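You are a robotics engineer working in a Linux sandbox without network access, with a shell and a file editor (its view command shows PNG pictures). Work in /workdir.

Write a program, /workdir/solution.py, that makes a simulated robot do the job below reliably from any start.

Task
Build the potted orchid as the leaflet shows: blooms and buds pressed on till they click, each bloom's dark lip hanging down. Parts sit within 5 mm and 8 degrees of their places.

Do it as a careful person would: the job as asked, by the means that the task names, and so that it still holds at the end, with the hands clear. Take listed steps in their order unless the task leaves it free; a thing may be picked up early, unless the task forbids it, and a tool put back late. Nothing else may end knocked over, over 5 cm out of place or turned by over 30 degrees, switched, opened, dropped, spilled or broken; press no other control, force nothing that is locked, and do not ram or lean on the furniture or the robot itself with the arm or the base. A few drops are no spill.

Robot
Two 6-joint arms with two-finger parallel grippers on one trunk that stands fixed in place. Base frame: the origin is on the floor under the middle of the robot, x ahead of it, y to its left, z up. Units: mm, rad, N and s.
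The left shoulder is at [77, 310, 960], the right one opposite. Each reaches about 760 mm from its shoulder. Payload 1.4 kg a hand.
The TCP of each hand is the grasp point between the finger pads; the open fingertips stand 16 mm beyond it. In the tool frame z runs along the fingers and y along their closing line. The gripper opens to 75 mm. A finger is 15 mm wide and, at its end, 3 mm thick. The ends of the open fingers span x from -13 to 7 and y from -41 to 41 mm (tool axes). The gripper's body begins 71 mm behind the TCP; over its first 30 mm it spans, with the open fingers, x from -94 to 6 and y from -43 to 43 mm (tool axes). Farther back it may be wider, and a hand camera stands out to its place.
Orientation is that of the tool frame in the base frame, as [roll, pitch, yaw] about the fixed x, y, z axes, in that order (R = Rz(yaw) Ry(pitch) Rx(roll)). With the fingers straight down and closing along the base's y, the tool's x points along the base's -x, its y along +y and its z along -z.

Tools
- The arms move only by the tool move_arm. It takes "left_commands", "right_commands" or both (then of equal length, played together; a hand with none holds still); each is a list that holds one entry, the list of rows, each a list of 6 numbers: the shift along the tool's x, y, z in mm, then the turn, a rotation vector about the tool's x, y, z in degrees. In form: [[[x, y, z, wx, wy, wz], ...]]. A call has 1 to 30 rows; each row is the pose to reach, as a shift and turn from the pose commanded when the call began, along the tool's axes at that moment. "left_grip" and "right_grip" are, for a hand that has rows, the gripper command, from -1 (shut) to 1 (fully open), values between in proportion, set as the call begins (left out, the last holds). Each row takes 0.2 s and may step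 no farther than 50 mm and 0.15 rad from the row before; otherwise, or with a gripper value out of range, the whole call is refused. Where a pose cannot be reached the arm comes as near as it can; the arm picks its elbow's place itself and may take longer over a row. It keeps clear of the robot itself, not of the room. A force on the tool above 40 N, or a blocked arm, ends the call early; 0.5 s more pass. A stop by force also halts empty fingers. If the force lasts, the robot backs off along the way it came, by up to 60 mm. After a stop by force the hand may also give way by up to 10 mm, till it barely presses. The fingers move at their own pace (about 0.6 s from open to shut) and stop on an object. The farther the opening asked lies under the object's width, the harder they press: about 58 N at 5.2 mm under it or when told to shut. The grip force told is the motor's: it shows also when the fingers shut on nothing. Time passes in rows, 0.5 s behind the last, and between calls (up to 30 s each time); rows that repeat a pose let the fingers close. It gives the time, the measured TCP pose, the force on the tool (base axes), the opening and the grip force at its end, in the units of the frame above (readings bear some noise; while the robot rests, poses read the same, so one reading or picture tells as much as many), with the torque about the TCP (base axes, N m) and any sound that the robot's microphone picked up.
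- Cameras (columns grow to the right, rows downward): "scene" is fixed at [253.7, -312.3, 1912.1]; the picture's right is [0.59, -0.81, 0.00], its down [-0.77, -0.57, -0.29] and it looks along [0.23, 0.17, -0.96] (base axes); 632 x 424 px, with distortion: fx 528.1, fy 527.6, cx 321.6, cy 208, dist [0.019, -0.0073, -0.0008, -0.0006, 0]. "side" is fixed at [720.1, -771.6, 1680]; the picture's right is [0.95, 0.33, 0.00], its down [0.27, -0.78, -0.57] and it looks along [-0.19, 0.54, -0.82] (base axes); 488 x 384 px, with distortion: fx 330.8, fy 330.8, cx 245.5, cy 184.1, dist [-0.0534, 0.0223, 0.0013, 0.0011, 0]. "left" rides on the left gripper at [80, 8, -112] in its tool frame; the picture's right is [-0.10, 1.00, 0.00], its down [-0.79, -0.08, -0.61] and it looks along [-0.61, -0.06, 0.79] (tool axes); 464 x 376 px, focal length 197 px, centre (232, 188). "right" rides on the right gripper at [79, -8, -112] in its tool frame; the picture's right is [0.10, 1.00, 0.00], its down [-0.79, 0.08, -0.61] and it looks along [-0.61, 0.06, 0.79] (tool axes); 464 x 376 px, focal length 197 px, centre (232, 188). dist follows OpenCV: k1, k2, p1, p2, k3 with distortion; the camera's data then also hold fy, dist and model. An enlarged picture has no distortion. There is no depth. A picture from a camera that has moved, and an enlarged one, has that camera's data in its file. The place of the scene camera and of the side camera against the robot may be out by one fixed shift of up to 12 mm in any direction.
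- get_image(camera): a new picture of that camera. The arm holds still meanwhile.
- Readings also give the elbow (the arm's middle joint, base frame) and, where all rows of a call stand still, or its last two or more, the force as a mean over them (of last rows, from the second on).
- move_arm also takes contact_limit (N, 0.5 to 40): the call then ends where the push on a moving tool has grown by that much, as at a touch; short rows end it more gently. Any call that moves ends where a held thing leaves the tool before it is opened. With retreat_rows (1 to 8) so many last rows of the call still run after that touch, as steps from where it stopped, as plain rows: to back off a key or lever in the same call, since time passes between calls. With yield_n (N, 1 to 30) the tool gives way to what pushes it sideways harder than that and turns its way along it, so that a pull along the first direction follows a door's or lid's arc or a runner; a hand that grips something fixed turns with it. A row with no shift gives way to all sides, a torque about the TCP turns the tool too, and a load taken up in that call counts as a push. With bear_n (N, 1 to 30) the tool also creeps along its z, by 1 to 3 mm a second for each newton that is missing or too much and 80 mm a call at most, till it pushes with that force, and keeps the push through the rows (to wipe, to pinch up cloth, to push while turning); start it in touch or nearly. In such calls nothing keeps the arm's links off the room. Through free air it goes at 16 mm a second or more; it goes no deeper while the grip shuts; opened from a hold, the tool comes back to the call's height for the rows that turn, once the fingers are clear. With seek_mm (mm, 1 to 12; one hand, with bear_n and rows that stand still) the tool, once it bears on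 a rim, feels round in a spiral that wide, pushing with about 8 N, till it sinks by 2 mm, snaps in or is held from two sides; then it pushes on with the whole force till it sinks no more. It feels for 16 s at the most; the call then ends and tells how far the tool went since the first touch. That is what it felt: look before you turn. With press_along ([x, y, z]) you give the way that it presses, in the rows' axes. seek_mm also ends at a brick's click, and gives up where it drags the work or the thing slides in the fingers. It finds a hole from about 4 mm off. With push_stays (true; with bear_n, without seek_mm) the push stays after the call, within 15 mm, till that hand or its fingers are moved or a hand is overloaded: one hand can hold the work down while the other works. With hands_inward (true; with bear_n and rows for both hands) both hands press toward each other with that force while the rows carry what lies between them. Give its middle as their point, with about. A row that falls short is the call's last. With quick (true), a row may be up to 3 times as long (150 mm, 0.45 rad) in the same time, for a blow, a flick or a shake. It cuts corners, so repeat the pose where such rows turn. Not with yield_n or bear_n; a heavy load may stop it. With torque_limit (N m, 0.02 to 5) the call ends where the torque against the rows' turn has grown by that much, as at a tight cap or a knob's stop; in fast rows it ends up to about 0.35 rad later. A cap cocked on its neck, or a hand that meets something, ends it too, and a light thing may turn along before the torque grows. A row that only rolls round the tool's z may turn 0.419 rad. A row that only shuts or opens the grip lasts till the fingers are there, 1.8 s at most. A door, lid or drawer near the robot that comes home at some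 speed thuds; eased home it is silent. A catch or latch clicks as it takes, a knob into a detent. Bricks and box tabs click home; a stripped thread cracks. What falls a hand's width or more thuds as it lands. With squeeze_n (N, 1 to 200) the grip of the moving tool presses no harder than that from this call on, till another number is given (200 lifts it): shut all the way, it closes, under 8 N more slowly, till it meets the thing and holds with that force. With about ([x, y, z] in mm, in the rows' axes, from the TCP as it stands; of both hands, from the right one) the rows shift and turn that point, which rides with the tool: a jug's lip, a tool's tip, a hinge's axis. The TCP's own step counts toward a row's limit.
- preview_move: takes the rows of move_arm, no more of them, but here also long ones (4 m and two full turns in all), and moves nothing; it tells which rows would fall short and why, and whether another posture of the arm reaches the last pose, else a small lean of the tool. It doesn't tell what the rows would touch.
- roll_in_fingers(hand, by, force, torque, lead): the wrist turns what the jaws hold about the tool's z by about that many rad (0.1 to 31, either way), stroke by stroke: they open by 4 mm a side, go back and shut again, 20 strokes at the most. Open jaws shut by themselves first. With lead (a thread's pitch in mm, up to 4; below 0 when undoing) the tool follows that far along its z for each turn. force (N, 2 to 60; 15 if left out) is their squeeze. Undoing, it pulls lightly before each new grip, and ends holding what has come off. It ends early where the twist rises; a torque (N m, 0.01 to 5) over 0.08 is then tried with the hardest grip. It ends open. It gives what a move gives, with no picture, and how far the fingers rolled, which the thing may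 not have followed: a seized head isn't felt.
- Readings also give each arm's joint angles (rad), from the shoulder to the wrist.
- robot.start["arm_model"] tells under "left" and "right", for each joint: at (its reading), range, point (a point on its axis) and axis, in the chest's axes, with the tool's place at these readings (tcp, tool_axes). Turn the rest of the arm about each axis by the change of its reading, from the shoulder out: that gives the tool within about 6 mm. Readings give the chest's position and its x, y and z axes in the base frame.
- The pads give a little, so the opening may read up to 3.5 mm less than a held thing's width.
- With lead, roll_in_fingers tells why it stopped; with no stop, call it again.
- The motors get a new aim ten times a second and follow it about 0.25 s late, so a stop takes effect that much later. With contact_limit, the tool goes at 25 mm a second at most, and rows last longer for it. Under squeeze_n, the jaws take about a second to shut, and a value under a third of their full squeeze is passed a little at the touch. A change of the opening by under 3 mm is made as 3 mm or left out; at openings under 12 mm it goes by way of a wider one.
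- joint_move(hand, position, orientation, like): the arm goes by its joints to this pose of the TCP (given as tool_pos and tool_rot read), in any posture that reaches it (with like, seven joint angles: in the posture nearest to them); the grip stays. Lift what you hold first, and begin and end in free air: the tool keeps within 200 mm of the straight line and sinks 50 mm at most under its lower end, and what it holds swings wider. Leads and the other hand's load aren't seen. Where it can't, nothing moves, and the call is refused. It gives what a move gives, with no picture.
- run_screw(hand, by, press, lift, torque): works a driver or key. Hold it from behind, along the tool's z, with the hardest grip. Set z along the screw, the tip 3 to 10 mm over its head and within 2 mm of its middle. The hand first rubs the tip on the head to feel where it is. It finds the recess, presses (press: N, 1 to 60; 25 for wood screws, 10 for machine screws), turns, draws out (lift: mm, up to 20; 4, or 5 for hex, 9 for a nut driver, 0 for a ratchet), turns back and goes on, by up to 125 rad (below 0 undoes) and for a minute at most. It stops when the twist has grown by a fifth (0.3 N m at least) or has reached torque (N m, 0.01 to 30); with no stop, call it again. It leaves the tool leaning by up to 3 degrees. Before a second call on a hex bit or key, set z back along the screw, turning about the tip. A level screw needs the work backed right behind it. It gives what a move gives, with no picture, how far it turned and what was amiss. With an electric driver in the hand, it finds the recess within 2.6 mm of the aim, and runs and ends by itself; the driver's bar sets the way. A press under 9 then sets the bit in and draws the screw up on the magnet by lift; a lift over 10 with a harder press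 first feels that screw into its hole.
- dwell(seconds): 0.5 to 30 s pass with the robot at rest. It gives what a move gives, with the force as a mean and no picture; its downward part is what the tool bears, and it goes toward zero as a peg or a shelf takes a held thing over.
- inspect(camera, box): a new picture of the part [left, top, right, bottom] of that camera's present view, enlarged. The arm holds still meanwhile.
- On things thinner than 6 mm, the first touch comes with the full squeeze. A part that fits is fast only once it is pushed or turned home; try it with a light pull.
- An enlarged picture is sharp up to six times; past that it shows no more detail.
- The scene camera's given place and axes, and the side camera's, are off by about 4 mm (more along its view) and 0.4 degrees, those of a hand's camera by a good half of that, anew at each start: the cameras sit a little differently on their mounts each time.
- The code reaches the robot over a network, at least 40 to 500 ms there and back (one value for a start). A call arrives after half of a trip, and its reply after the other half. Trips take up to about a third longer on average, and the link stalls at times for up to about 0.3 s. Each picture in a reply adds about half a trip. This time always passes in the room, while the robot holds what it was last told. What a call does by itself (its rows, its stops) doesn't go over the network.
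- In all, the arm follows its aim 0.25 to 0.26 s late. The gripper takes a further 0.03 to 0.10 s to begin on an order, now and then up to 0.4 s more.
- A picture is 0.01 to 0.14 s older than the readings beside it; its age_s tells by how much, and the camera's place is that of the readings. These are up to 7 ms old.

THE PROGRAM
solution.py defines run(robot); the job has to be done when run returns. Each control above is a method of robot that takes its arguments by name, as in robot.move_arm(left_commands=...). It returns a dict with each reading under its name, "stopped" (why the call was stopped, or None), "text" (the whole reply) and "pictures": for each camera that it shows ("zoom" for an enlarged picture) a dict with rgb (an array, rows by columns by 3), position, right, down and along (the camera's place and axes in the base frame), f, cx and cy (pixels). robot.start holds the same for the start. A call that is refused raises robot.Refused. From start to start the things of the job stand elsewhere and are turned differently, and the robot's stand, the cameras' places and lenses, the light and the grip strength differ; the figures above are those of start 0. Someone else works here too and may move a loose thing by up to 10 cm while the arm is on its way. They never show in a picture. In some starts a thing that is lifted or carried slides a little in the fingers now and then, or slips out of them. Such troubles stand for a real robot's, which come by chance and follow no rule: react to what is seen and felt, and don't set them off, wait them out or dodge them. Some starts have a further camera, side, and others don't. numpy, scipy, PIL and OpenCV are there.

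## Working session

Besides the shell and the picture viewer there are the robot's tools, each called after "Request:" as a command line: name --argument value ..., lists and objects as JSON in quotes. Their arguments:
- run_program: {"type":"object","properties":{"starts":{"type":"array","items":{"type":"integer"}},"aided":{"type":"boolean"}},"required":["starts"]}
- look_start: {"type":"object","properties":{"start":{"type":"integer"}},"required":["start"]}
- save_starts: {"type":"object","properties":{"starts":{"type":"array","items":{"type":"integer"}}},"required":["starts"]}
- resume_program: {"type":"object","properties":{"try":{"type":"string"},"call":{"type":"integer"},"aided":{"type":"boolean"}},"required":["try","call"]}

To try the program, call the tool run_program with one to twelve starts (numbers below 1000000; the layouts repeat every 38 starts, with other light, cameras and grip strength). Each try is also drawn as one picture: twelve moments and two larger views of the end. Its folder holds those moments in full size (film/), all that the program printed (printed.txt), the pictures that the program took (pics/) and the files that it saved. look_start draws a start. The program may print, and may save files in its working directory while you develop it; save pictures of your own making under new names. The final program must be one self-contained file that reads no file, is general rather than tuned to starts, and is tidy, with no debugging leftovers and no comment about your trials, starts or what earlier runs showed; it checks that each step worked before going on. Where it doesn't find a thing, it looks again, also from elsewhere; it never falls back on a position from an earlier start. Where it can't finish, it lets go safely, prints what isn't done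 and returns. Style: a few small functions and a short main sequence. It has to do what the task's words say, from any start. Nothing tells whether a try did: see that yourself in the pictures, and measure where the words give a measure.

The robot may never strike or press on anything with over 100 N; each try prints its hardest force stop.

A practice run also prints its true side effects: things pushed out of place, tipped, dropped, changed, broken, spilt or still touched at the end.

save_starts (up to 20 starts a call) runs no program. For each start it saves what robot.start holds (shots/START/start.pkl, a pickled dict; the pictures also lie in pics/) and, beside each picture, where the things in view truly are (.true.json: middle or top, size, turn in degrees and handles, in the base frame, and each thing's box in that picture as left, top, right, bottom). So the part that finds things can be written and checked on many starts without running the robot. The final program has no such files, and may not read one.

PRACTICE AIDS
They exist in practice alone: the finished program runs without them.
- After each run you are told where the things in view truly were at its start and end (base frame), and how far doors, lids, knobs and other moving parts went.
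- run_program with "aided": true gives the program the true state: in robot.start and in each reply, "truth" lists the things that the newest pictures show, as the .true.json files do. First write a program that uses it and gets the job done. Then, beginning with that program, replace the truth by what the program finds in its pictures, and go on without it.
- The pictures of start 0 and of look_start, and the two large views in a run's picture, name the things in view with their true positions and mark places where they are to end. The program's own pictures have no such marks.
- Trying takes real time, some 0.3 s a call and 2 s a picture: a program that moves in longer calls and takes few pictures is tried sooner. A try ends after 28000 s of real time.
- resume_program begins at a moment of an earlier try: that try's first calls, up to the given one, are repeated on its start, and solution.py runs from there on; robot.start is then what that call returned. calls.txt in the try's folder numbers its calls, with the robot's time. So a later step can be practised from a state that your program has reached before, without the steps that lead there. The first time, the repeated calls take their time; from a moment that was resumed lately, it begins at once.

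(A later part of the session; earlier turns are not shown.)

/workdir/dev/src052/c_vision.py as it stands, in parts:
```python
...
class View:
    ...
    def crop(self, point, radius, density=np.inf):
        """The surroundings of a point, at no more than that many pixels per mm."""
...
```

Request:
run_program --starts '[76,78,79,80,81,82,84,87,88,89,97,144]'

```text
start 76: the program ran to its end; ended at 2922 s after 1281 calls; force stops 0; side effects: none; picture: runs/052_start76/film.png
truly, at the start (base frame, mm): orchid pot middle [639.0, -36.0, 779.0], turned -156.0 degrees; long orchid leaf middle [475.0, -84.0, 770.0], turned 0.0 degrees; long orchid leaf middle [475.0, 52.0, 770.0], turned 0.0 degrees; short orchid leaf middle [491.0, -18.0, 762.0], turned -173.0 degrees; short orchid leaf middle [455.0, -152.0, 770.0], turned 0.0 degrees; tall flower spike middle [623.0, 249.0, 759.0], turned -41.0 degrees; short flower spike middle [757.0, -422.0, 759.0], turned 12.0 degrees; orchid bloom middle [442.0, 136.0, 757.0], turned -145.0 degrees; orchid bloom middle [524.0, 120.0, 757.0], turned -53.0 degrees; orchid bloom middle [448.0, 467.0, 749.0], turned 9.0 degrees; orchid bloom middle [522.0, 194.0, 757.0], turned -38.0 degrees; orchid bloom middle [375.0, 265.0, 749.0], turned -17.0 degrees; orchid bloom middle [520.0, 268.0, 757.0], turned -133.0 degrees; orchid bud middle [386.0, 159.0, 747.0], turned 132.0 degrees; orchid bloom middle [665.0, -155.0, 749.0], turned 49.0 degrees; orchid bloom middle [437.0, -374.0, 757.0], turned -2.0 degrees
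truly, at the end (base frame, mm): orchid pot middle [543.0, -145.0, 779.0], turned -99.0 degrees; long orchid leaf middle [529.0, -235.0, 818.0], turned -99.0 degrees; long orchid leaf middle [557.0, -55.0, 818.0], turned 81.0 degrees; short orchid leaf middle [479.0, -135.0, 819.0], turned 171.0 degrees; short orchid leaf middle [607.0, -155.0, 819.0], turned -9.0 degrees; tall flower spike middle [552.0, -41.0, 897.0], turned -99.0 degrees; short flower spike middle [522.0, -238.0, 882.0], turned -99.0 degrees; orchid bloom middle [545.0, -13.0, 962.0], turned -99.0 degrees; orchid bloom middle [519.0, -199.0, 889.0], turned -99.0 degrees; orchid bloom middle [535.0, -89.0, 893.0], turned -99.0 degrees; orchid bloom middle [548.0, 12.0, 1012.0], turned -99.0 degrees; orchid bloom middle [531.0, -109.0, 943.0], turned -99.0 degrees; orchid bloom middle [538.0, -58.0, 990.0], turned -99.0 degrees; orchid bud middle [551.0, 51.0, 984.0], turned -103.0 degrees; orchid bloom middle [539.0, -56.0, 936.0], turned -99.0 degrees; orchid bloom middle [512.0, -235.0, 928.0], turned -99.0 degrees
done 19 troubles 2 calls 1281 t 2921.4 pics 413 cpu 526 real 4653

start 78: the program ran to its end; ended at 3083 s after 1326 calls; force stops 0; side effects: none; picture: runs/052_start78/film.png
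truly, at the start (base frame, mm): orchid pot middle [480.0, -4.0, 779.0], turned 84.0 degrees; long orchid leaf middle [381.0, -69.0, 755.0], turned -108.0 degrees; long orchid leaf middle [378.0, 88.0, 770.0], turned -1.0 degrees; short orchid leaf middle [356.0, 20.0, 770.0], turned -1.0 degrees; short orchid leaf middle [289.0, -121.0, 762.0], turned 4.0 degrees; tall flower spike middle [622.0, 333.0, 759.0], turned -36.0 degrees; short flower spike middle [503.0, -347.0, 759.0], turned -105.0 degrees; orchid bloom middle [291.0, 170.0, 749.0], turned 78.0 degrees; orchid bloom middle [410.0, 182.0, 757.0], turned -57.0 degrees; orchid bloom middle [310.0, 267.0, 750.0], turned -179.0 degrees; orchid bloom middle [549.0, 116.0, 749.0], turned 162.0 degrees; orchid bloom middle [341.0, 332.0, 757.0], turned -82.0 degrees; orchid bloom middle [415.0, 330.0, 757.0], turned -137.0 degrees; orchid bud middle [273.0, 430.0, 747.0], turned -141.0 degrees; orchid bloom middle [341.0, -187.0, 757.0], turned -98.0 degrees; orchid bloom middle [298.0, -341.0, 749.0], turned -100.0 degrees
truly, at the end (base frame, mm): orchid pot middle [426.0, -71.0, 779.0], turned 81.0 degrees; long orchid leaf middle [412.0, -161.0, 818.0], turned -99.0 degrees; long orchid leaf middle [441.0, 18.0, 818.0], turned 81.0 degrees; short orchid leaf middle [491.0, -82.0, 819.0], turned -9.0 degrees; short orchid leaf middle [363.0, -61.0, 819.0], turned 171.0 degrees; tall flower spike middle [437.0, 33.0, 897.0], turned -99.0 degrees; short flower spike middle [405.0, -164.0, 882.0], turned -99.0 degrees; orchid bloom middle [422.0, 16.0, 990.0], turned -99.0 degrees; orchid bloom middle [430.0, 61.0, 962.0], turned -99.0 degrees; orchid bloom middle [433.0, 85.0, 1012.0], turned -99.0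 degrees; orchid bloom middle [402.0, -125.0, 889.0], turned -99.0 degrees; orchid bloom middle [419.0, -16.0, 893.0], turned -99.0 degrees; orchid bloom middle [415.0, -36.0, 943.0], turned -99.0 degrees; orchid bud middle [436.0, 124.0, 984.0], turned 84.0 degrees; orchid bloom middle [396.0, -161.0, 928.0], turned -99.0 degrees; orchid bloom middle [394.0, -167.0, 982.0], turned -99.0 degrees
done 19 troubles 1 calls 1326 t 3083.3 pics 441 cpu 493 real 4831

start 79: the program ran to its end; ended at 3074 s after 1334 calls; force stops 0; side effects: none; picture: runs/052_start79/film.png
truly, at the start (base frame, mm): orchid pot middle [581.0, -97.0, 779.0], turned -49.0 degrees; long orchid leaf middle [433.0, -87.0, 770.0], turned -4.0 degrees; long orchid leaf middle [320.0, -103.0, 750.0], turned 82.0 degrees; short orchid leaf middle [501.0, 28.0, 749.0], turned 120.0 degrees; short orchid leaf middle [408.0, -153.0, 770.0], turned -4.0 degrees; tall flower spike middle [573.0, 249.0, 759.0], turned -41.0 degrees; short flower spike middle [569.0, -331.0, 759.0], turned -139.0 degrees; orchid bloom middle [399.0, 180.0, 757.0], turned -90.0 degrees; orchid bloom middle [583.0, 34.0, 749.0], turned -9.0 degrees; orchid bloom middle [328.0, 214.0, 749.0], turned 177.0 degrees; orchid bloom middle [679.0, 40.0, 749.0], turned 26.0 degrees; orchid bloom middle [385.0, 377.0, 757.0], turned -146.0 degrees; orchid bloom middle [473.0, 328.0, 757.0], turned -135.0 degrees; orchid bud middle [403.0, 231.0, 755.0], turned 7.0 degrees; orchid bloom middle [511.0, -572.0, 749.0], turned -152.0 degrees; orchid bloom middle [333.0, -483.0, 749.0], turned 83.0 degrees
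truly, at the end (base frame, mm): orchid pot middle [511.0, -91.0, 779.0], turned -101.0 degrees; long orchid leaf middle [493.0, -180.0, 818.0], turned -101.0 degrees; long orchid leaf middle [527.0, -2.0, 818.0], turned 79.0 degrees; short orchid leaf middle [447.0, -79.0, 819.0], turned 169.0 degrees; short orchid leaf middle [574.0, -103.0, 819.0], turned -11.0 degrees; tall flower spike middle [523.0, 13.0, 897.0], turned -101.0 degrees; short flower spike middle [490.0, -184.0, 882.0], turned -101.0 degrees; orchid bloom middle [510.0, -2.0, 936.0], turned -101.0 degrees; orchid bloom middle [521.0, 65.0, 1012.0], turned -101.0 degrees; orchid bloom middle [518.0, 41.0, 962.0], turned -101.0 degrees; orchid bloom middle [508.0, -4.0, 990.0], turned -101.0 degrees; orchid bloom middle [505.0, -35.0, 893.0], turned -101.0 degrees; orchid bloom middle [500.0, -55.0, 943.0], turned -101.0 degrees; orchid bud middle [525.0, 104.0, 984.0], turned 81.0 degrees; orchid bloom middle [473.0, -226.0, 946.0], turned -101.0 degrees; orchid bloom middle [492.0, -128.0, 941.0], turned -101.0 degrees
done 19 troubles 2 calls 1334 t 3074.1 pics 450 cpu 513 real 4766

start 80: the program ran to its end; ended at 2960 s after 1221 calls; force stops 0; side effects: none; picture: runs/052_start80/film.png
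truly, at the start (base frame, mm): orchid pot middle [600.0, 109.0, 779.0], turned -43.0 degrees; long orchid leaf middle [644.0, -50.0, 750.0], turned -5.0 degrees; long orchid leaf middle [425.0, 152.0, 770.0], turned 0.0 degrees; short orchid leaf middle [405.0, 84.0, 770.0], turned 0.0 degrees; short orchid leaf middle [324.0, 29.0, 749.0], turned -89.0 degrees; tall flower spike middle [738.0, 417.0, 758.0], turned -100.0 degrees; short flower spike middle [569.0, -222.0, 759.0], turned -123.0 degrees; orchid bloom middle [390.0, 241.0, 757.0], turned -87.0 degrees; orchid bloom middle [464.0, 245.0, 757.0], turned -52.0 degrees; orchid bloom middle [364.0, 580.0, 749.0], turned 6.0 degrees; orchid bloom middle [353.0, 319.0, 749.0], turned 67.0 degrees; orchid bloom middle [325.0, 393.0, 749.0], turned 80.0 degrees; orchid bloom middle [456.0, 393.0, 757.0], turned -132.0 degrees; orchid bud middle [322.0, 217.0, 747.0], turned 130.0 degrees; orchid bloom middle [526.0, -29.0, 749.0], turned -148.0 degrees; orchid bloom middle [462.0, -173.0, 757.0], turned -52.0 degrees
truly, at the end (base frame, mm): orchid pot middle [479.0, -76.0, 779.0], turned -101.0 degrees; long orchid leaf middle [460.0, -165.0, 818.0], turned -101.0 degrees; long orchid leaf middle [496.0, 13.0, 818.0], turned 79.0 degrees; short orchid leaf middle [415.0, -63.0, 819.0], turned 169.0 degrees; short orchid leaf middle [542.0, -89.0, 819.0], turned -11.0 degrees; tall flower spike middle [492.0, 28.0, 897.0], turned -101.0 degrees; short flower spike middle [456.0, -169.0, 882.0], turned -101.0 degrees; orchid bloom middle [487.0, 56.0, 962.0], turned -101.0 degrees; orchid bloom middle [454.0, -129.0, 890.0], turned -101.0 degrees; orchid bloom middle [468.0, -40.0, 943.0], turned -101.0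 degrees; orchid bloom middle [491.0, 80.0, 1012.0], turned -101.0 degrees; orchid bloom middle [477.0, 11.0, 990.0], turned -101.0 degrees; orchid bloom middle [479.0, 13.0, 936.0], turned -101.0 degrees; orchid bud middle [495.0, 119.0, 984.0], turned 80.0 degrees; orchid bloom middle [473.0, -20.0, 893.0], turned -102.0 degrees; orchid bloom middle [458.0, -113.0, 941.0], turned -101.0 degrees
done 19 troubles 1 calls 1221 t 2959.9 pics 408 cpu 435 real 4613

start 81: the program ran to its end; ended at 3134 s after 1292 calls; force stops 0; side effects: none; picture: runs/052_start81/film.png
truly, at the start (base frame, mm): orchid pot middle [470.0, 34.0, 779.0], turned -69.0 degrees; long orchid leaf middle [325.0, -34.0, 770.0], turned 0.0 degrees; long orchid leaf middle [325.0, 102.0, 770.0], turned 0.0 degrees; short orchid leaf middle [305.0, 34.0, 770.0], turned 0.0 degrees; short orchid leaf middle [305.0, -102.0, 770.0], turned 0.0 degrees; tall flower spike middle [470.0, 299.0, 759.0], turned -25.0 degrees; short flower spike middle [516.0, -326.0, 759.0], turned -153.0 degrees; orchid bloom middle [280.0, 205.0, 757.0], turned -88.0 degrees; orchid bloom middle [354.0, 207.0, 757.0], turned -53.0 degrees; orchid bloom middle [278.0, 279.0, 757.0], turned -108.0 degrees; orchid bloom middle [352.0, 281.0, 757.0], turned -38.0 degrees; orchid bloom middle [227.0, 356.0, 749.0], turned -29.0 degrees; orchid bloom middle [350.0, 355.0, 757.0], turned -133.0 degrees; orchid bud middle [317.0, 525.0, 747.0], turned 53.0 degrees; orchid bloom middle [215.0, -231.0, 749.0], turned -155.0 degrees; orchid bloom middle [367.0, -171.0, 757.0], turned -57.0 degrees
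truly, at the end (base frame, mm): orchid pot middle [455.0, -66.0, 779.0], turned -106.0 degrees; long orchid leaf middle [429.0, -153.0, 818.0], turned -106.0 degrees; long orchid leaf middle [480.0, 21.0, 818.0], turned 74.0 degrees; short orchid leaf middle [517.0, -84.0, 819.0], turned -16.0 degrees; short orchid leaf middle [392.0, -48.0, 819.0], turned 164.0 degrees; tall flower spike middle [478.0, 36.0, 897.0], turned -106.0 degrees; short flower spike middle [423.0, -156.0, 882.0], turned -106.0 degrees; orchid bloom middle [463.0, 23.0, 937.0], turned -106.0 degrees; orchid bloom middle [475.0, 65.0, 962.0], turned -106.0 degrees; orchid bloom middle [455.0, -10.0, 893.0], turned -106.0 degrees; orchid bloom middle [462.0, 21.0, 991.0], turned -106.0 degrees; orchid bloom middle [481.0, 88.0, 1012.0], turned -106.0 degrees; orchid bloom middle [448.0, -29.0, 943.0], turned -106.0 degrees; orchid bud middle [387.0, -230.0, 964.0], turned -107.0 degrees; orchid bloom middle [425.0, -117.0, 889.0], turned -106.0 degrees; orchid bloom middle [401.0, -195.0, 946.0], turned -106.0 degrees
done 19 troubles 2 calls 1292 t 3133.4 pics 437 cpu 534 real 4816

start 82: the program ran to its end; ended at 3665 s after 1478 calls; force stops 0; side effects: none; picture: runs/052_start82/film.png
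truly, at the start (base frame, mm): orchid pot middle [588.0, -50.0, 779.0], turned -90.0 degrees; long orchid leaf middle [362.0, -94.0, 750.0], turned 178.0 degrees; long orchid leaf middle [412.0, 57.0, 770.0], turned 3.0 degrees; short orchid leaf middle [474.0, -27.0, 749.0], turned -37.0 degrees; short orchid leaf middle [609.0, -158.0, 749.0], turned -19.0 degrees; tall flower spike middle [573.0, 249.0, 759.0], turned -41.0 degrees; short flower spike middle [564.0, -380.0, 756.0], turned 91.0 degrees; orchid bloom middle [525.0, 46.0, 749.0], turned 109.0 degrees; orchid bloom middle [467.0, 132.0, 757.0], turned -51.0 degrees; orchid bloom middle [322.0, 197.0, 749.0], turned 178.0 degrees; orchid bloom middle [462.0, 206.0, 757.0], turned -36.0 degrees; orchid bloom middle [384.0, 275.0, 757.0], turned -76.0 degrees; orchid bloom middle [457.0, 280.0, 757.0], turned -131.0 degrees; orchid bud middle [492.0, 429.0, 747.0], turned -142.0 degrees; orchid bloom middle [409.0, -539.0, 749.0], turned -130.0 degrees; orchid bloom middle [327.0, -252.0, 749.0], turned 20.0 degrees
truly, at the end (base frame, mm): orchid pot middle [498.0, -59.0, 779.0], turned -99.0 degrees; long orchid leaf middle [513.0, 31.0, 818.0], turned 81.0 degrees; long orchid leaf middle [484.0, -149.0, 818.0], turned -99.0 degrees; short orchid leaf middle [434.0, -49.0, 819.0], turned 171.0 degrees; short orchid leaf middle [562.0, -70.0, 819.0], turned -9.0 degrees; tall flower spike middle [508.0, 45.0, 897.0], turned -99.0 degrees; short flower spike middle [479.0, -153.0, 882.0], turned -99.0 degrees; orchid bloom middle [464.0, -195.0, 946.0], turned -99.0 degrees; orchid bloom middle [476.0, -114.0, 889.0], turned -99.0 degrees; orchid bloom middle [494.0, 28.0, 990.0], turned -99.0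 degrees; orchid bloom middle [504.0, 98.0, 1012.0], turned -99.0 degrees; orchid bloom middle [491.0, -3.0, 893.0], turned -99.0 degrees; orchid bloom middle [487.0, -23.0, 943.0], turned -99.0 degrees; orchid bud middle [507.0, 137.0, 984.0], turned 82.0 degrees; orchid bloom middle [470.0, -155.0, 982.0], turned -99.0 degrees; orchid bloom middle [502.0, 73.0, 962.0], turned -99.0 degrees
done 19 troubles 5 calls 1478 t 3665.2 pics 555 cpu 588 real 5513

start 84: the program ran to its end; ended at 3831 s after 1859 calls; force stops 0; side effects: none; picture: runs/052_start84/film.png
truly, at the start (base frame, mm): orchid pot middle [603.0, -67.0, 779.0], turned -98.0 degrees; long orchid leaf middle [442.0, -80.0, 770.0], turned 0.0 degrees; long orchid leaf middle [443.0, 56.0, 770.0], turned 0.0 degrees; short orchid leaf middle [423.0, -12.0, 770.0], turned 0.0 degrees; short orchid leaf middle [422.0, -148.0, 770.0], turned 0.0 degrees; tall flower spike middle [655.0, 320.0, 756.0], turned -74.0 degrees; short flower spike middle [583.0, -369.0, 759.0], turned -147.0 degrees; orchid bloom middle [346.0, 175.0, 749.0], turned -82.0 degrees; orchid bloom middle [447.0, 134.0, 757.0], turned -55.0 degrees; orchid bloom middle [359.0, 360.0, 757.0], turned 102.0 degrees; orchid bloom middle [595.0, 93.0, 749.0], turned 46.0 degrees; orchid bloom middle [326.0, 282.0, 749.0], turned 17.0 degrees; orchid bloom middle [447.0, 282.0, 757.0], turned -135.0 degrees; orchid bud middle [372.0, 426.0, 747.0], turned 127.0 degrees; orchid bloom middle [342.0, -498.0, 749.0], turned -156.0 degrees; orchid bloom middle [561.0, -182.0, 749.0], turned -17.0 degrees
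truly, at the end (base frame, mm): orchid pot middle [510.0, -71.0, 779.0], turned -110.0 degrees; long orchid leaf middle [479.0, -156.0, 818.0], turned -110.0 degrees; long orchid leaf middle [540.0, 15.0, 818.0], turned 70.0 degrees; short orchid leaf middle [449.0, -48.0, 819.0], turned 160.0 degrees; short orchid leaf middle [571.0, -93.0, 819.0], turned -20.0 degrees; tall flower spike middle [539.0, 30.0, 897.0], turned -110.0 degrees; short flower spike middle [473.0, -159.0, 882.0], turned -110.0 degrees; orchid bloom middle [477.0, -120.0, 890.0], turned -110.0 degrees; orchid bloom middle [538.0, 58.0, 962.0], turned -110.0 degrees; orchid bloom middle [513.0, -15.0, 893.0], turned -110.0 degrees; orchid bloom middle [505.0, -33.0, 943.0], turned -110.0 degrees; orchid bloom middle [545.0, 82.0, 1012.0], turned -110.0 degrees; orchid bloom middle [521.0, 16.0, 990.0], turned -110.0 degrees; orchid bud middle [555.0, 120.0, 984.0], turned -122.0 degrees; orchid bloom middle [463.0, -160.0, 983.0], turned -110.0 degrees; orchid bloom middle [524.0, 17.0, 936.0], turned -110.0 degrees
done 19 troubles 6 calls 1859 t 3830.9 pics 713 cpu 547 real 6091

start 87: the program ran to its end; ended at 2759 s after 1248 calls; force stops 0; side effects: none; picture: runs/052_start87/film.png
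truly, at the start (base frame, mm): orchid pot middle [611.0, 41.0, 779.0], turned -89.0 degrees; long orchid leaf middle [425.0, 16.0, 770.0], turned 0.0 degrees; long orchid leaf middle [425.0, 152.0, 770.0], turned 0.0 degrees; short orchid leaf middle [405.0, 84.0, 770.0], turned 0.0 degrees; short orchid leaf middle [321.0, -59.0, 753.0], turned -63.0 degrees; tall flower spike middle [661.0, 352.0, 759.0], turned -63.0 degrees; short flower spike middle [570.0, -244.0, 759.0], turned -176.0 degrees; orchid bloom middle [384.0, 249.0, 757.0], turned -89.0 degrees; orchid bloom middle [458.0, 250.0, 757.0], turned -54.0 degrees; orchid bloom middle [342.0, 294.0, 749.0], turned 98.0 degrees; orchid bloom middle [569.0, 135.0, 749.0], turned -100.0 degrees; orchid bloom middle [432.0, 555.0, 749.0], turned 107.0 degrees; orchid bloom middle [328.0, 384.0, 749.0], turned 129.0 degrees; orchid bud middle [398.0, 433.0, 755.0], turned -63.0 degrees; orchid bloom middle [309.0, -339.0, 749.0], turned -136.0 degrees; orchid bloom middle [349.0, -134.0, 749.0], turned -173.0 degrees
truly, at the end (base frame, mm): orchid pot middle [497.0, -50.0, 779.0], turned -97.0 degrees; long orchid leaf middle [486.0, -140.0, 818.0], turned -97.0 degrees; long orchid leaf middle [508.0, 41.0, 818.0], turned 83.0 degrees; short orchid leaf middle [561.0, -57.0, 819.0], turned -7.0 degrees; short orchid leaf middle [433.0, -42.0, 819.0], turned 173.0 degrees; tall flower spike middle [503.0, 55.0, 897.0], turned -97.0 degrees; short flower spike middle [481.0, -144.0, 882.0], turned -97.0 degrees; orchid bloom middle [495.0, 83.0, 962.0], turned -97.0 degrees; orchid bloom middle [476.0, -105.0, 889.0], turned -97.0 degrees; orchid bloom middle [497.0, 107.0, 1012.0], turned -97.0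 degrees; orchid bloom middle [489.0, 37.0, 990.0], turned -97.0 degrees; orchid bloom middle [484.0, -14.0, 943.0], turned -97.0 degrees; orchid bloom middle [491.0, 40.0, 936.0], turned -97.0 degrees; orchid bud middle [458.0, -223.0, 964.0], turned 83.0 degrees; orchid bloom middle [471.0, -146.0, 982.0], turned -97.0 degrees; orchid bloom middle [478.0, -88.0, 941.0], turned -97.0 degrees
done 19 troubles 1 calls 1248 t 2758.5 pics 419 cpu 462 real 4436

start 88: the program ran to its end; ended at 3359 s after 1560 calls; force stops 0; side effects: none; picture: runs/052_start88/film.png
truly, at the start (base frame, mm): orchid pot middle [564.0, 45.0, 779.0], turned -65.0 degrees; long orchid leaf middle [317.0, 26.0, 750.0], turned -178.0 degrees; long orchid leaf middle [375.0, 152.0, 770.0], turned 0.0 degrees; short orchid leaf middle [355.0, 84.0, 770.0], turned 0.0 degrees; short orchid leaf middle [355.0, -52.0, 770.0], turned 0.0 degrees; tall flower spike middle [523.0, 349.0, 759.0], turned -41.0 degrees; short flower spike middle [505.0, -276.0, 759.0], turned -129.0 degrees; orchid bloom middle [310.0, 574.0, 749.0], turned -162.0 degrees; orchid bloom middle [425.0, 241.0, 757.0], turned -54.0 degrees; orchid bloom middle [339.0, 269.0, 757.0], turned 82.0 degrees; orchid bloom middle [436.0, 77.0, 749.0], turned -18.0 degrees; orchid bloom middle [294.0, 333.0, 749.0], turned -84.0 degrees; orchid bloom middle [424.0, 389.0, 757.0], turned -134.0 degrees; orchid bud middle [300.0, 386.0, 747.0], turned 50.0 degrees; orchid bloom middle [346.0, -469.0, 749.0], turned 9.0 degrees; orchid bloom middle [331.0, -117.0, 757.0], turned -175.0 degrees
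truly, at the end (base frame, mm): orchid pot middle [497.0, -69.0, 779.0], turned -106.0 degrees; long orchid leaf middle [521.0, 18.0, 818.0], turned 74.0 degrees; long orchid leaf middle [472.0, -157.0, 818.0], turned -106.0 degrees; short orchid leaf middle [559.0, -88.0, 819.0], turned -16.0 degrees; short orchid leaf middle [434.0, -52.0, 819.0], turned 164.0 degrees; tall flower spike middle [519.0, 33.0, 897.0], turned -106.0 degrees; short flower spike middle [466.0, -160.0, 882.0], turned -106.0 degrees; orchid bloom middle [496.0, -13.0, 893.0], turned -106.0 degrees; orchid bloom middle [515.0, 62.0, 962.0], turned -106.0 degrees; orchid bloom middle [502.0, 18.0, 990.0], turned -106.0 degrees; orchid bloom middle [467.0, -121.0, 889.0], turned -106.0 degrees; orchid bloom middle [521.0, 86.0, 1012.0], turned -106.0 degrees; orchid bloom middle [489.0, -32.0, 943.0], turned -106.0 degrees; orchid bud middle [528.0, 124.0, 984.0], turned 75.0 degrees; orchid bloom middle [455.0, -161.0, 982.0], turned -106.0 degrees; orchid bloom middle [471.0, -104.0, 941.0], turned -106.0 degrees
done 19 troubles 5 calls 1560 t 3358.8 pics 562 cpu 549 real 5386

start 89: the program ran to its end; ended at 2659 s after 1139 calls; force stops 0; side effects: none; picture: runs/052_start89/film.png
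truly, at the start (base frame, mm): orchid pot middle [518.0, 28.0, 779.0], turned 102.0 degrees; long orchid leaf middle [353.0, -40.0, 762.0], turned -177.0 degrees; long orchid leaf middle [356.0, 98.0, 770.0], turned 1.0 degrees; short orchid leaf middle [337.0, 30.0, 770.0], turned 1.0 degrees; short orchid leaf middle [338.0, -106.0, 770.0], turned 1.0 degrees; tall flower spike middle [525.0, 343.0, 759.0], turned -37.0 degrees; short flower spike middle [519.0, -281.0, 759.0], turned -139.0 degrees; orchid bloom middle [339.0, 189.0, 757.0], turned 108.0 degrees; orchid bloom middle [422.0, 204.0, 757.0], turned -57.0 degrees; orchid bloom middle [318.0, 470.0, 749.0], turned 62.0 degrees; orchid bloom middle [425.0, 278.0, 757.0], turned -42.0 degrees; orchid bloom middle [353.0, 355.0, 757.0], turned -82.0 degrees; orchid bloom middle [301.0, 247.0, 749.0], turned 73.0 degrees; orchid bud middle [303.0, 337.0, 747.0], turned 26.0 degrees; orchid bloom middle [293.0, -174.0, 749.0], turned 111.0 degrees; orchid bloom middle [310.0, -344.0, 757.0], turned -176.0 degrees
truly, at the end (base frame, mm): orchid pot middle [462.0, -73.0, 779.0], turned 83.0 degrees; long orchid leaf middle [451.0, -163.0, 818.0], turned -97.0 degrees; long orchid leaf middle [473.0, 17.0, 818.0], turned 83.0 degrees; short orchid leaf middle [526.0, -81.0, 819.0], turned -7.0 degrees; short orchid leaf middle [397.0, -66.0, 819.0], turned 173.0 degrees; tall flower spike middle [467.0, 31.0, 897.0], turned -97.0 degrees; short flower spike middle [447.0, -167.0, 882.0], turned -97.0 degrees; orchid bloom middle [459.0, 59.0, 962.0], turned -97.0 degrees; orchid bloom middle [442.0, -128.0, 890.0], turned -97.0 degrees; orchid bloom middle [452.0, -18.0, 893.0], turned -97.0 degrees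; orchid bloom middle [461.0, 84.0, 1012.0], turned -97.0 degrees; orchid bloom middle [448.0, -38.0, 943.0], turned -97.0 degrees; orchid bloom middle [453.0, 14.0, 990.0], turned -97.0 degrees; orchid bud middle [462.0, 123.0, 984.0], turned 84.0 degrees; orchid bloom middle [444.0, -112.0, 941.0], turned -97.0 degrees; orchid bloom middle [433.0, -210.0, 946.0], turned -97.0 degrees
done 19 troubles 2 calls 1139 t 2658.9 pics 372 cpu 453 real 4196

start 97: the program ran to its end; ended at 3586 s after 1739 calls; force stops 0; side effects: none; picture: runs/052_start97/film.png
truly, at the start (base frame, mm): orchid pot middle [688.0, 39.0, 779.0], turned 117.0 degrees; long orchid leaf middle [525.0, -34.0, 770.0], turned 0.0 degrees; long orchid leaf middle [525.0, 102.0, 770.0], turned 0.0 degrees; short orchid leaf middle [505.0, 34.0, 770.0], turned 0.0 degrees; short orchid leaf middle [412.0, 16.0, 749.0], turned -82.0 degrees; tall flower spike middle [673.0, 299.0, 759.0], turned -41.0 degrees; short flower spike middle [720.0, -284.0, 759.0], turned -127.0 degrees; orchid bloom middle [481.0, 177.0, 757.0], turned -93.0 degrees; orchid bloom middle [555.0, 173.0, 757.0], turned -58.0 degrees; orchid bloom middle [410.0, 236.0, 749.0], turned -174.0 degrees; orchid bloom middle [519.0, 542.0, 749.0], turned 158.0 degrees; orchid bloom middle [422.0, 297.0, 749.0], turned 87.0 degrees; orchid bloom middle [563.0, 321.0, 757.0], turned -138.0 degrees; orchid bud middle [484.0, 471.0, 747.0], turned 82.0 degrees; orchid bloom middle [765.0, -90.0, 749.0], turned -27.0 degrees; orchid bloom middle [493.0, -482.0, 749.0], turned -131.0 degrees
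truly, at the end (base frame, mm): orchid pot middle [544.0, -110.0, 779.0], turned 69.0 degrees; long orchid leaf middle [576.0, -25.0, 818.0], turned 69.0 degrees; long orchid leaf middle [511.0, -195.0, 818.0], turned -111.0 degrees; short orchid leaf middle [604.0, -133.0, 819.0], turned -21.0 degrees; short orchid leaf middle [483.0, -86.0, 819.0], turned 159.0 degrees; tall flower spike middle [577.0, -11.0, 897.0], turned -111.0 degrees; short flower spike middle [504.0, -197.0, 882.0], turned -111.0 degrees; orchid bloom middle [578.0, 18.0, 962.0], turned -111.0 degrees; orchid bloom middle [509.0, -158.0, 889.0], turned -111.0 degrees; orchid bloom middle [561.0, -25.0, 991.0], turned -111.0 degrees; orchid bloom middle [562.0, -23.0, 937.0], turned -111.0 degrees; orchid bloom middle [550.0, -54.0, 893.0], turned -111.0 degrees; orchid bloom middle [586.0, 41.0, 1012.0], turned -111.0 degrees; orchid bud middle [461.0, -267.0, 964.0], turned -113.0 degrees; orchid bloom middle [495.0, -191.0, 928.0], turned -111.0 degrees; orchid bloom middle [492.0, -196.0, 982.0], turned -111.0 degrees
done 19 troubles 8 calls 1739 t 3585.6 pics 657 cpu 677 real 5678

start 144: the program ran to its end; ended at 3249 s after 1459 calls; force stops 0; side effects: none; picture: runs/052_start144/film.png
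truly, at the start (base frame, mm): orchid pot middle [678.0, -1.0, 779.0], turned 93.0 degrees; long orchid leaf middle [532.0, 15.0, 770.0], turned 4.0 degrees; long orchid leaf middle [524.0, 151.0, 770.0], turned 4.0 degrees; short orchid leaf middle [508.0, 81.0, 770.0], turned 4.0 degrees; short orchid leaf middle [516.0, -54.0, 770.0], turned 4.0 degrees; tall flower spike middle [751.0, 348.0, 759.0], turned -37.0 degrees; short flower spike middle [676.0, -268.0, 759.0], turned -135.0 degrees; orchid bloom middle [406.0, 217.0, 749.0], turned -99.0 degrees; orchid bloom middle [548.0, 226.0, 757.0], turned -56.0 degrees; orchid bloom middle [500.0, 551.0, 749.0], turned -150.0 degrees; orchid bloom middle [549.0, 300.0, 757.0], turned -41.0 degrees; orchid bloom middle [442.0, 403.0, 749.0], turned 104.0 degrees; orchid bloom middle [551.0, 374.0, 757.0], turned -136.0 degrees; orchid bud middle [428.0, 478.0, 747.0], turned 135.0 degrees; orchid bloom middle [474.0, -123.0, 757.0], turned -94.0 degrees; orchid bloom middle [548.0, -128.0, 757.0], turned -59.0 degrees
truly, at the end (base frame, mm): orchid pot middle [546.0, -45.0, 779.0], turned 90.0 degrees; long orchid leaf middle [546.0, 46.0, 818.0], turned 90.0 degrees; long orchid leaf middle [545.0, -136.0, 818.0], turned -90.0 degrees; short orchid leaf middle [610.0, -46.0, 819.0], turned 0.0 degrees; short orchid leaf middle [481.0, -45.0, 819.0], turned 180.0 degrees; tall flower spike middle [733.0, 369.0, 759.0], turned -55.0 degrees; short flower spike middle [540.0, -141.0, 882.0], turned -90.0 degrees; orchid bloom middle [530.0, -184.0, 946.0], turned -90.0 degrees; orchid bloom middle [549.0, 226.0, 757.0], turned -56.0 degrees; orchid bloom middle [500.0, 551.0, 749.0], turned -150.0 degrees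; orchid bloom middle [529.0, -144.0, 982.0], turned -90.0 degrees; orchid bloom middle [531.0, -102.0, 889.0], turned -90.0 degrees; orchid bloom middle [551.0, 374.0, 757.0], turned -136.0 degrees; orchid bud middle [525.0, -222.0, 964.0], turned 90.0 degrees; orchid bloom middle [530.0, -138.0, 928.0], turned -90.0 degrees; orchid bloom middle [530.0, -85.0, 941.0], turned -90.0 degrees
done 11 troubles 18 calls 1459 t 3249.2 pics 597 cpu 647 real 4752
```

```bash
cd /workdir; for r in runs/052_*; do echo == $r; grep -n "TROUBLE\|TXT" $r/log.txt | grep -v snap | cut -c1-150 | head -9; done; ls runs/052_start76/film | tr '\n' ' '; python - <<'E'
from PIL import Image, ImageDraw
import glob
rs=sorted(glob.glob('/workdir/runs/052_*'))
M=Image.new('RGB',(4*480,3*330))
for i,r in enumerate(rs):
    im=Image.open(r+'/film.png').crop((960,400,1280,600)).resize((480,300),Image.LANCZOS)
    M.paste(im,((i%4)*480,(i//4)*330+20)); ImageDraw.Draw(M).text(((i%4)*480+5,(i//4)*330+4),r[-8:],fill='yellow')
M.save('/workdir/dev/ends052.png')
E
```

```text
== runs/052_start144
293: [447|1099] TROUBLE no grasp takes a long leaf to its place
312:   [481|1156] TROUBLE a place is beyond the right arm's reach
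417: [609|1455] TROUBLE no grasp takes a long leaf to its place
642:  [880|1974] TROUBLE the fingers missed a tall spike
652: [897|2012] TROUBLE no hand gets hold of a tall spike
662: [912|2039] TROUBLE no hand gets hold of a tall spike
672: [926|2068] TROUBLE no hand gets hold of a tall spike
682: [940|2096] TROUBLE no hand gets hold of a tall spike
692: [955|2123] TROUBLE no hand gets hold of a tall spike
== runs/052_start76
865:   [1071|2418] TROUBLE the fingers missed a bloom
== runs/052_start78
== runs/052_start79
223:  [316|695] TROUBLE the long leaf doesn't go in
== runs/052_start80
== runs/052_start81
917: [1166|2798] TROUBLE no hand gets hold of a bud
== runs/052_start82
85:   [153|472] TROUBLE the fingers missed a bloom
96:  [178|541] TROUBLE a bloom isn't where it was
749:  [934|2215] TROUBLE the short spike doesn't go in
936:   [1156|2798] TROUBLE a place is beyond the right arm's reach
== runs/052_start84
217:  [297] TXT right hand out of reach, approached as far as the arm can: row 3 (row 3: the arm would meet the other arm; short by 8.0 mm and 0.035 r
219:  [299|690] TROUBLE the right arm fell short: out of reach
825:   [1042|2067] TROUBLE no hand gets to pinch the bud
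845:   [1061|2094] TROUBLE no hand gets to pinch the bud
888:  [1114] TXT heard: thud, thud
901:   [1129|2212] TROUBLE the fingers missed a bud
917: [1147|2250] TROUBLE the bud isn't in its seat
1013:  [1262|2503] TROUBLE a place is beyond the right arm's reach
1402:  [1738|3567] TROUBLE a place is beyond the left arm's reach
== runs/052_start87
== runs/052_start88
214:   [302|688] TROUBLE the hands can't pass a short leaf on
679:  [849|1801] TROUBLE a place is beyond the right arm's reach
850:  [1058|2180] TROUBLE the short spike doesn't go in
1112:  [1363] TXT right hand out of reach, approached as far as the arm can: row 16 (row 16: the arm would meet the other arm; short by 20.0 mm and 0.
1113:   [1364|2879] TROUBLE the right arm fell short: out of reach
1212:   [1488|3185] TROUBLE a place is beyond the left arm's reach
== runs/052_start89
451:  [566|1288] TROUBLE the fingers missed a bloom
== runs/052_start97
694:   [896|1918] TROUBLE a place is beyond the left arm's reach
748:  [975|2026] TROUBLE the bud doesn't go in
793:   [1042|2142] TROUBLE no hand gets to pinch the bud
800:   [1044|2142] TROUBLE no hand gets to pinch the bud
807:   [1046|2142] TROUBLE no hand gets to pinch the bud
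814:   [1048|2142] TROUBLE no hand gets to pinch the bud
827:  [1061|2162] TROUBLE a place is beyond the left arm's reach
840:  [1086|2194] TROUBLE no hand gets to pinch the bud
853:  [1110|2224] TROUBLE no hand gets to pinch the bud
00_0s.png 01_64s.png 02_131s.png 03_251s.png 04_413s.png 05_679s.png 06_1041s.png 07_1282s.png 08_1588s.png 09_1954s.png 10_2404s.png 11_2922s.png 
```

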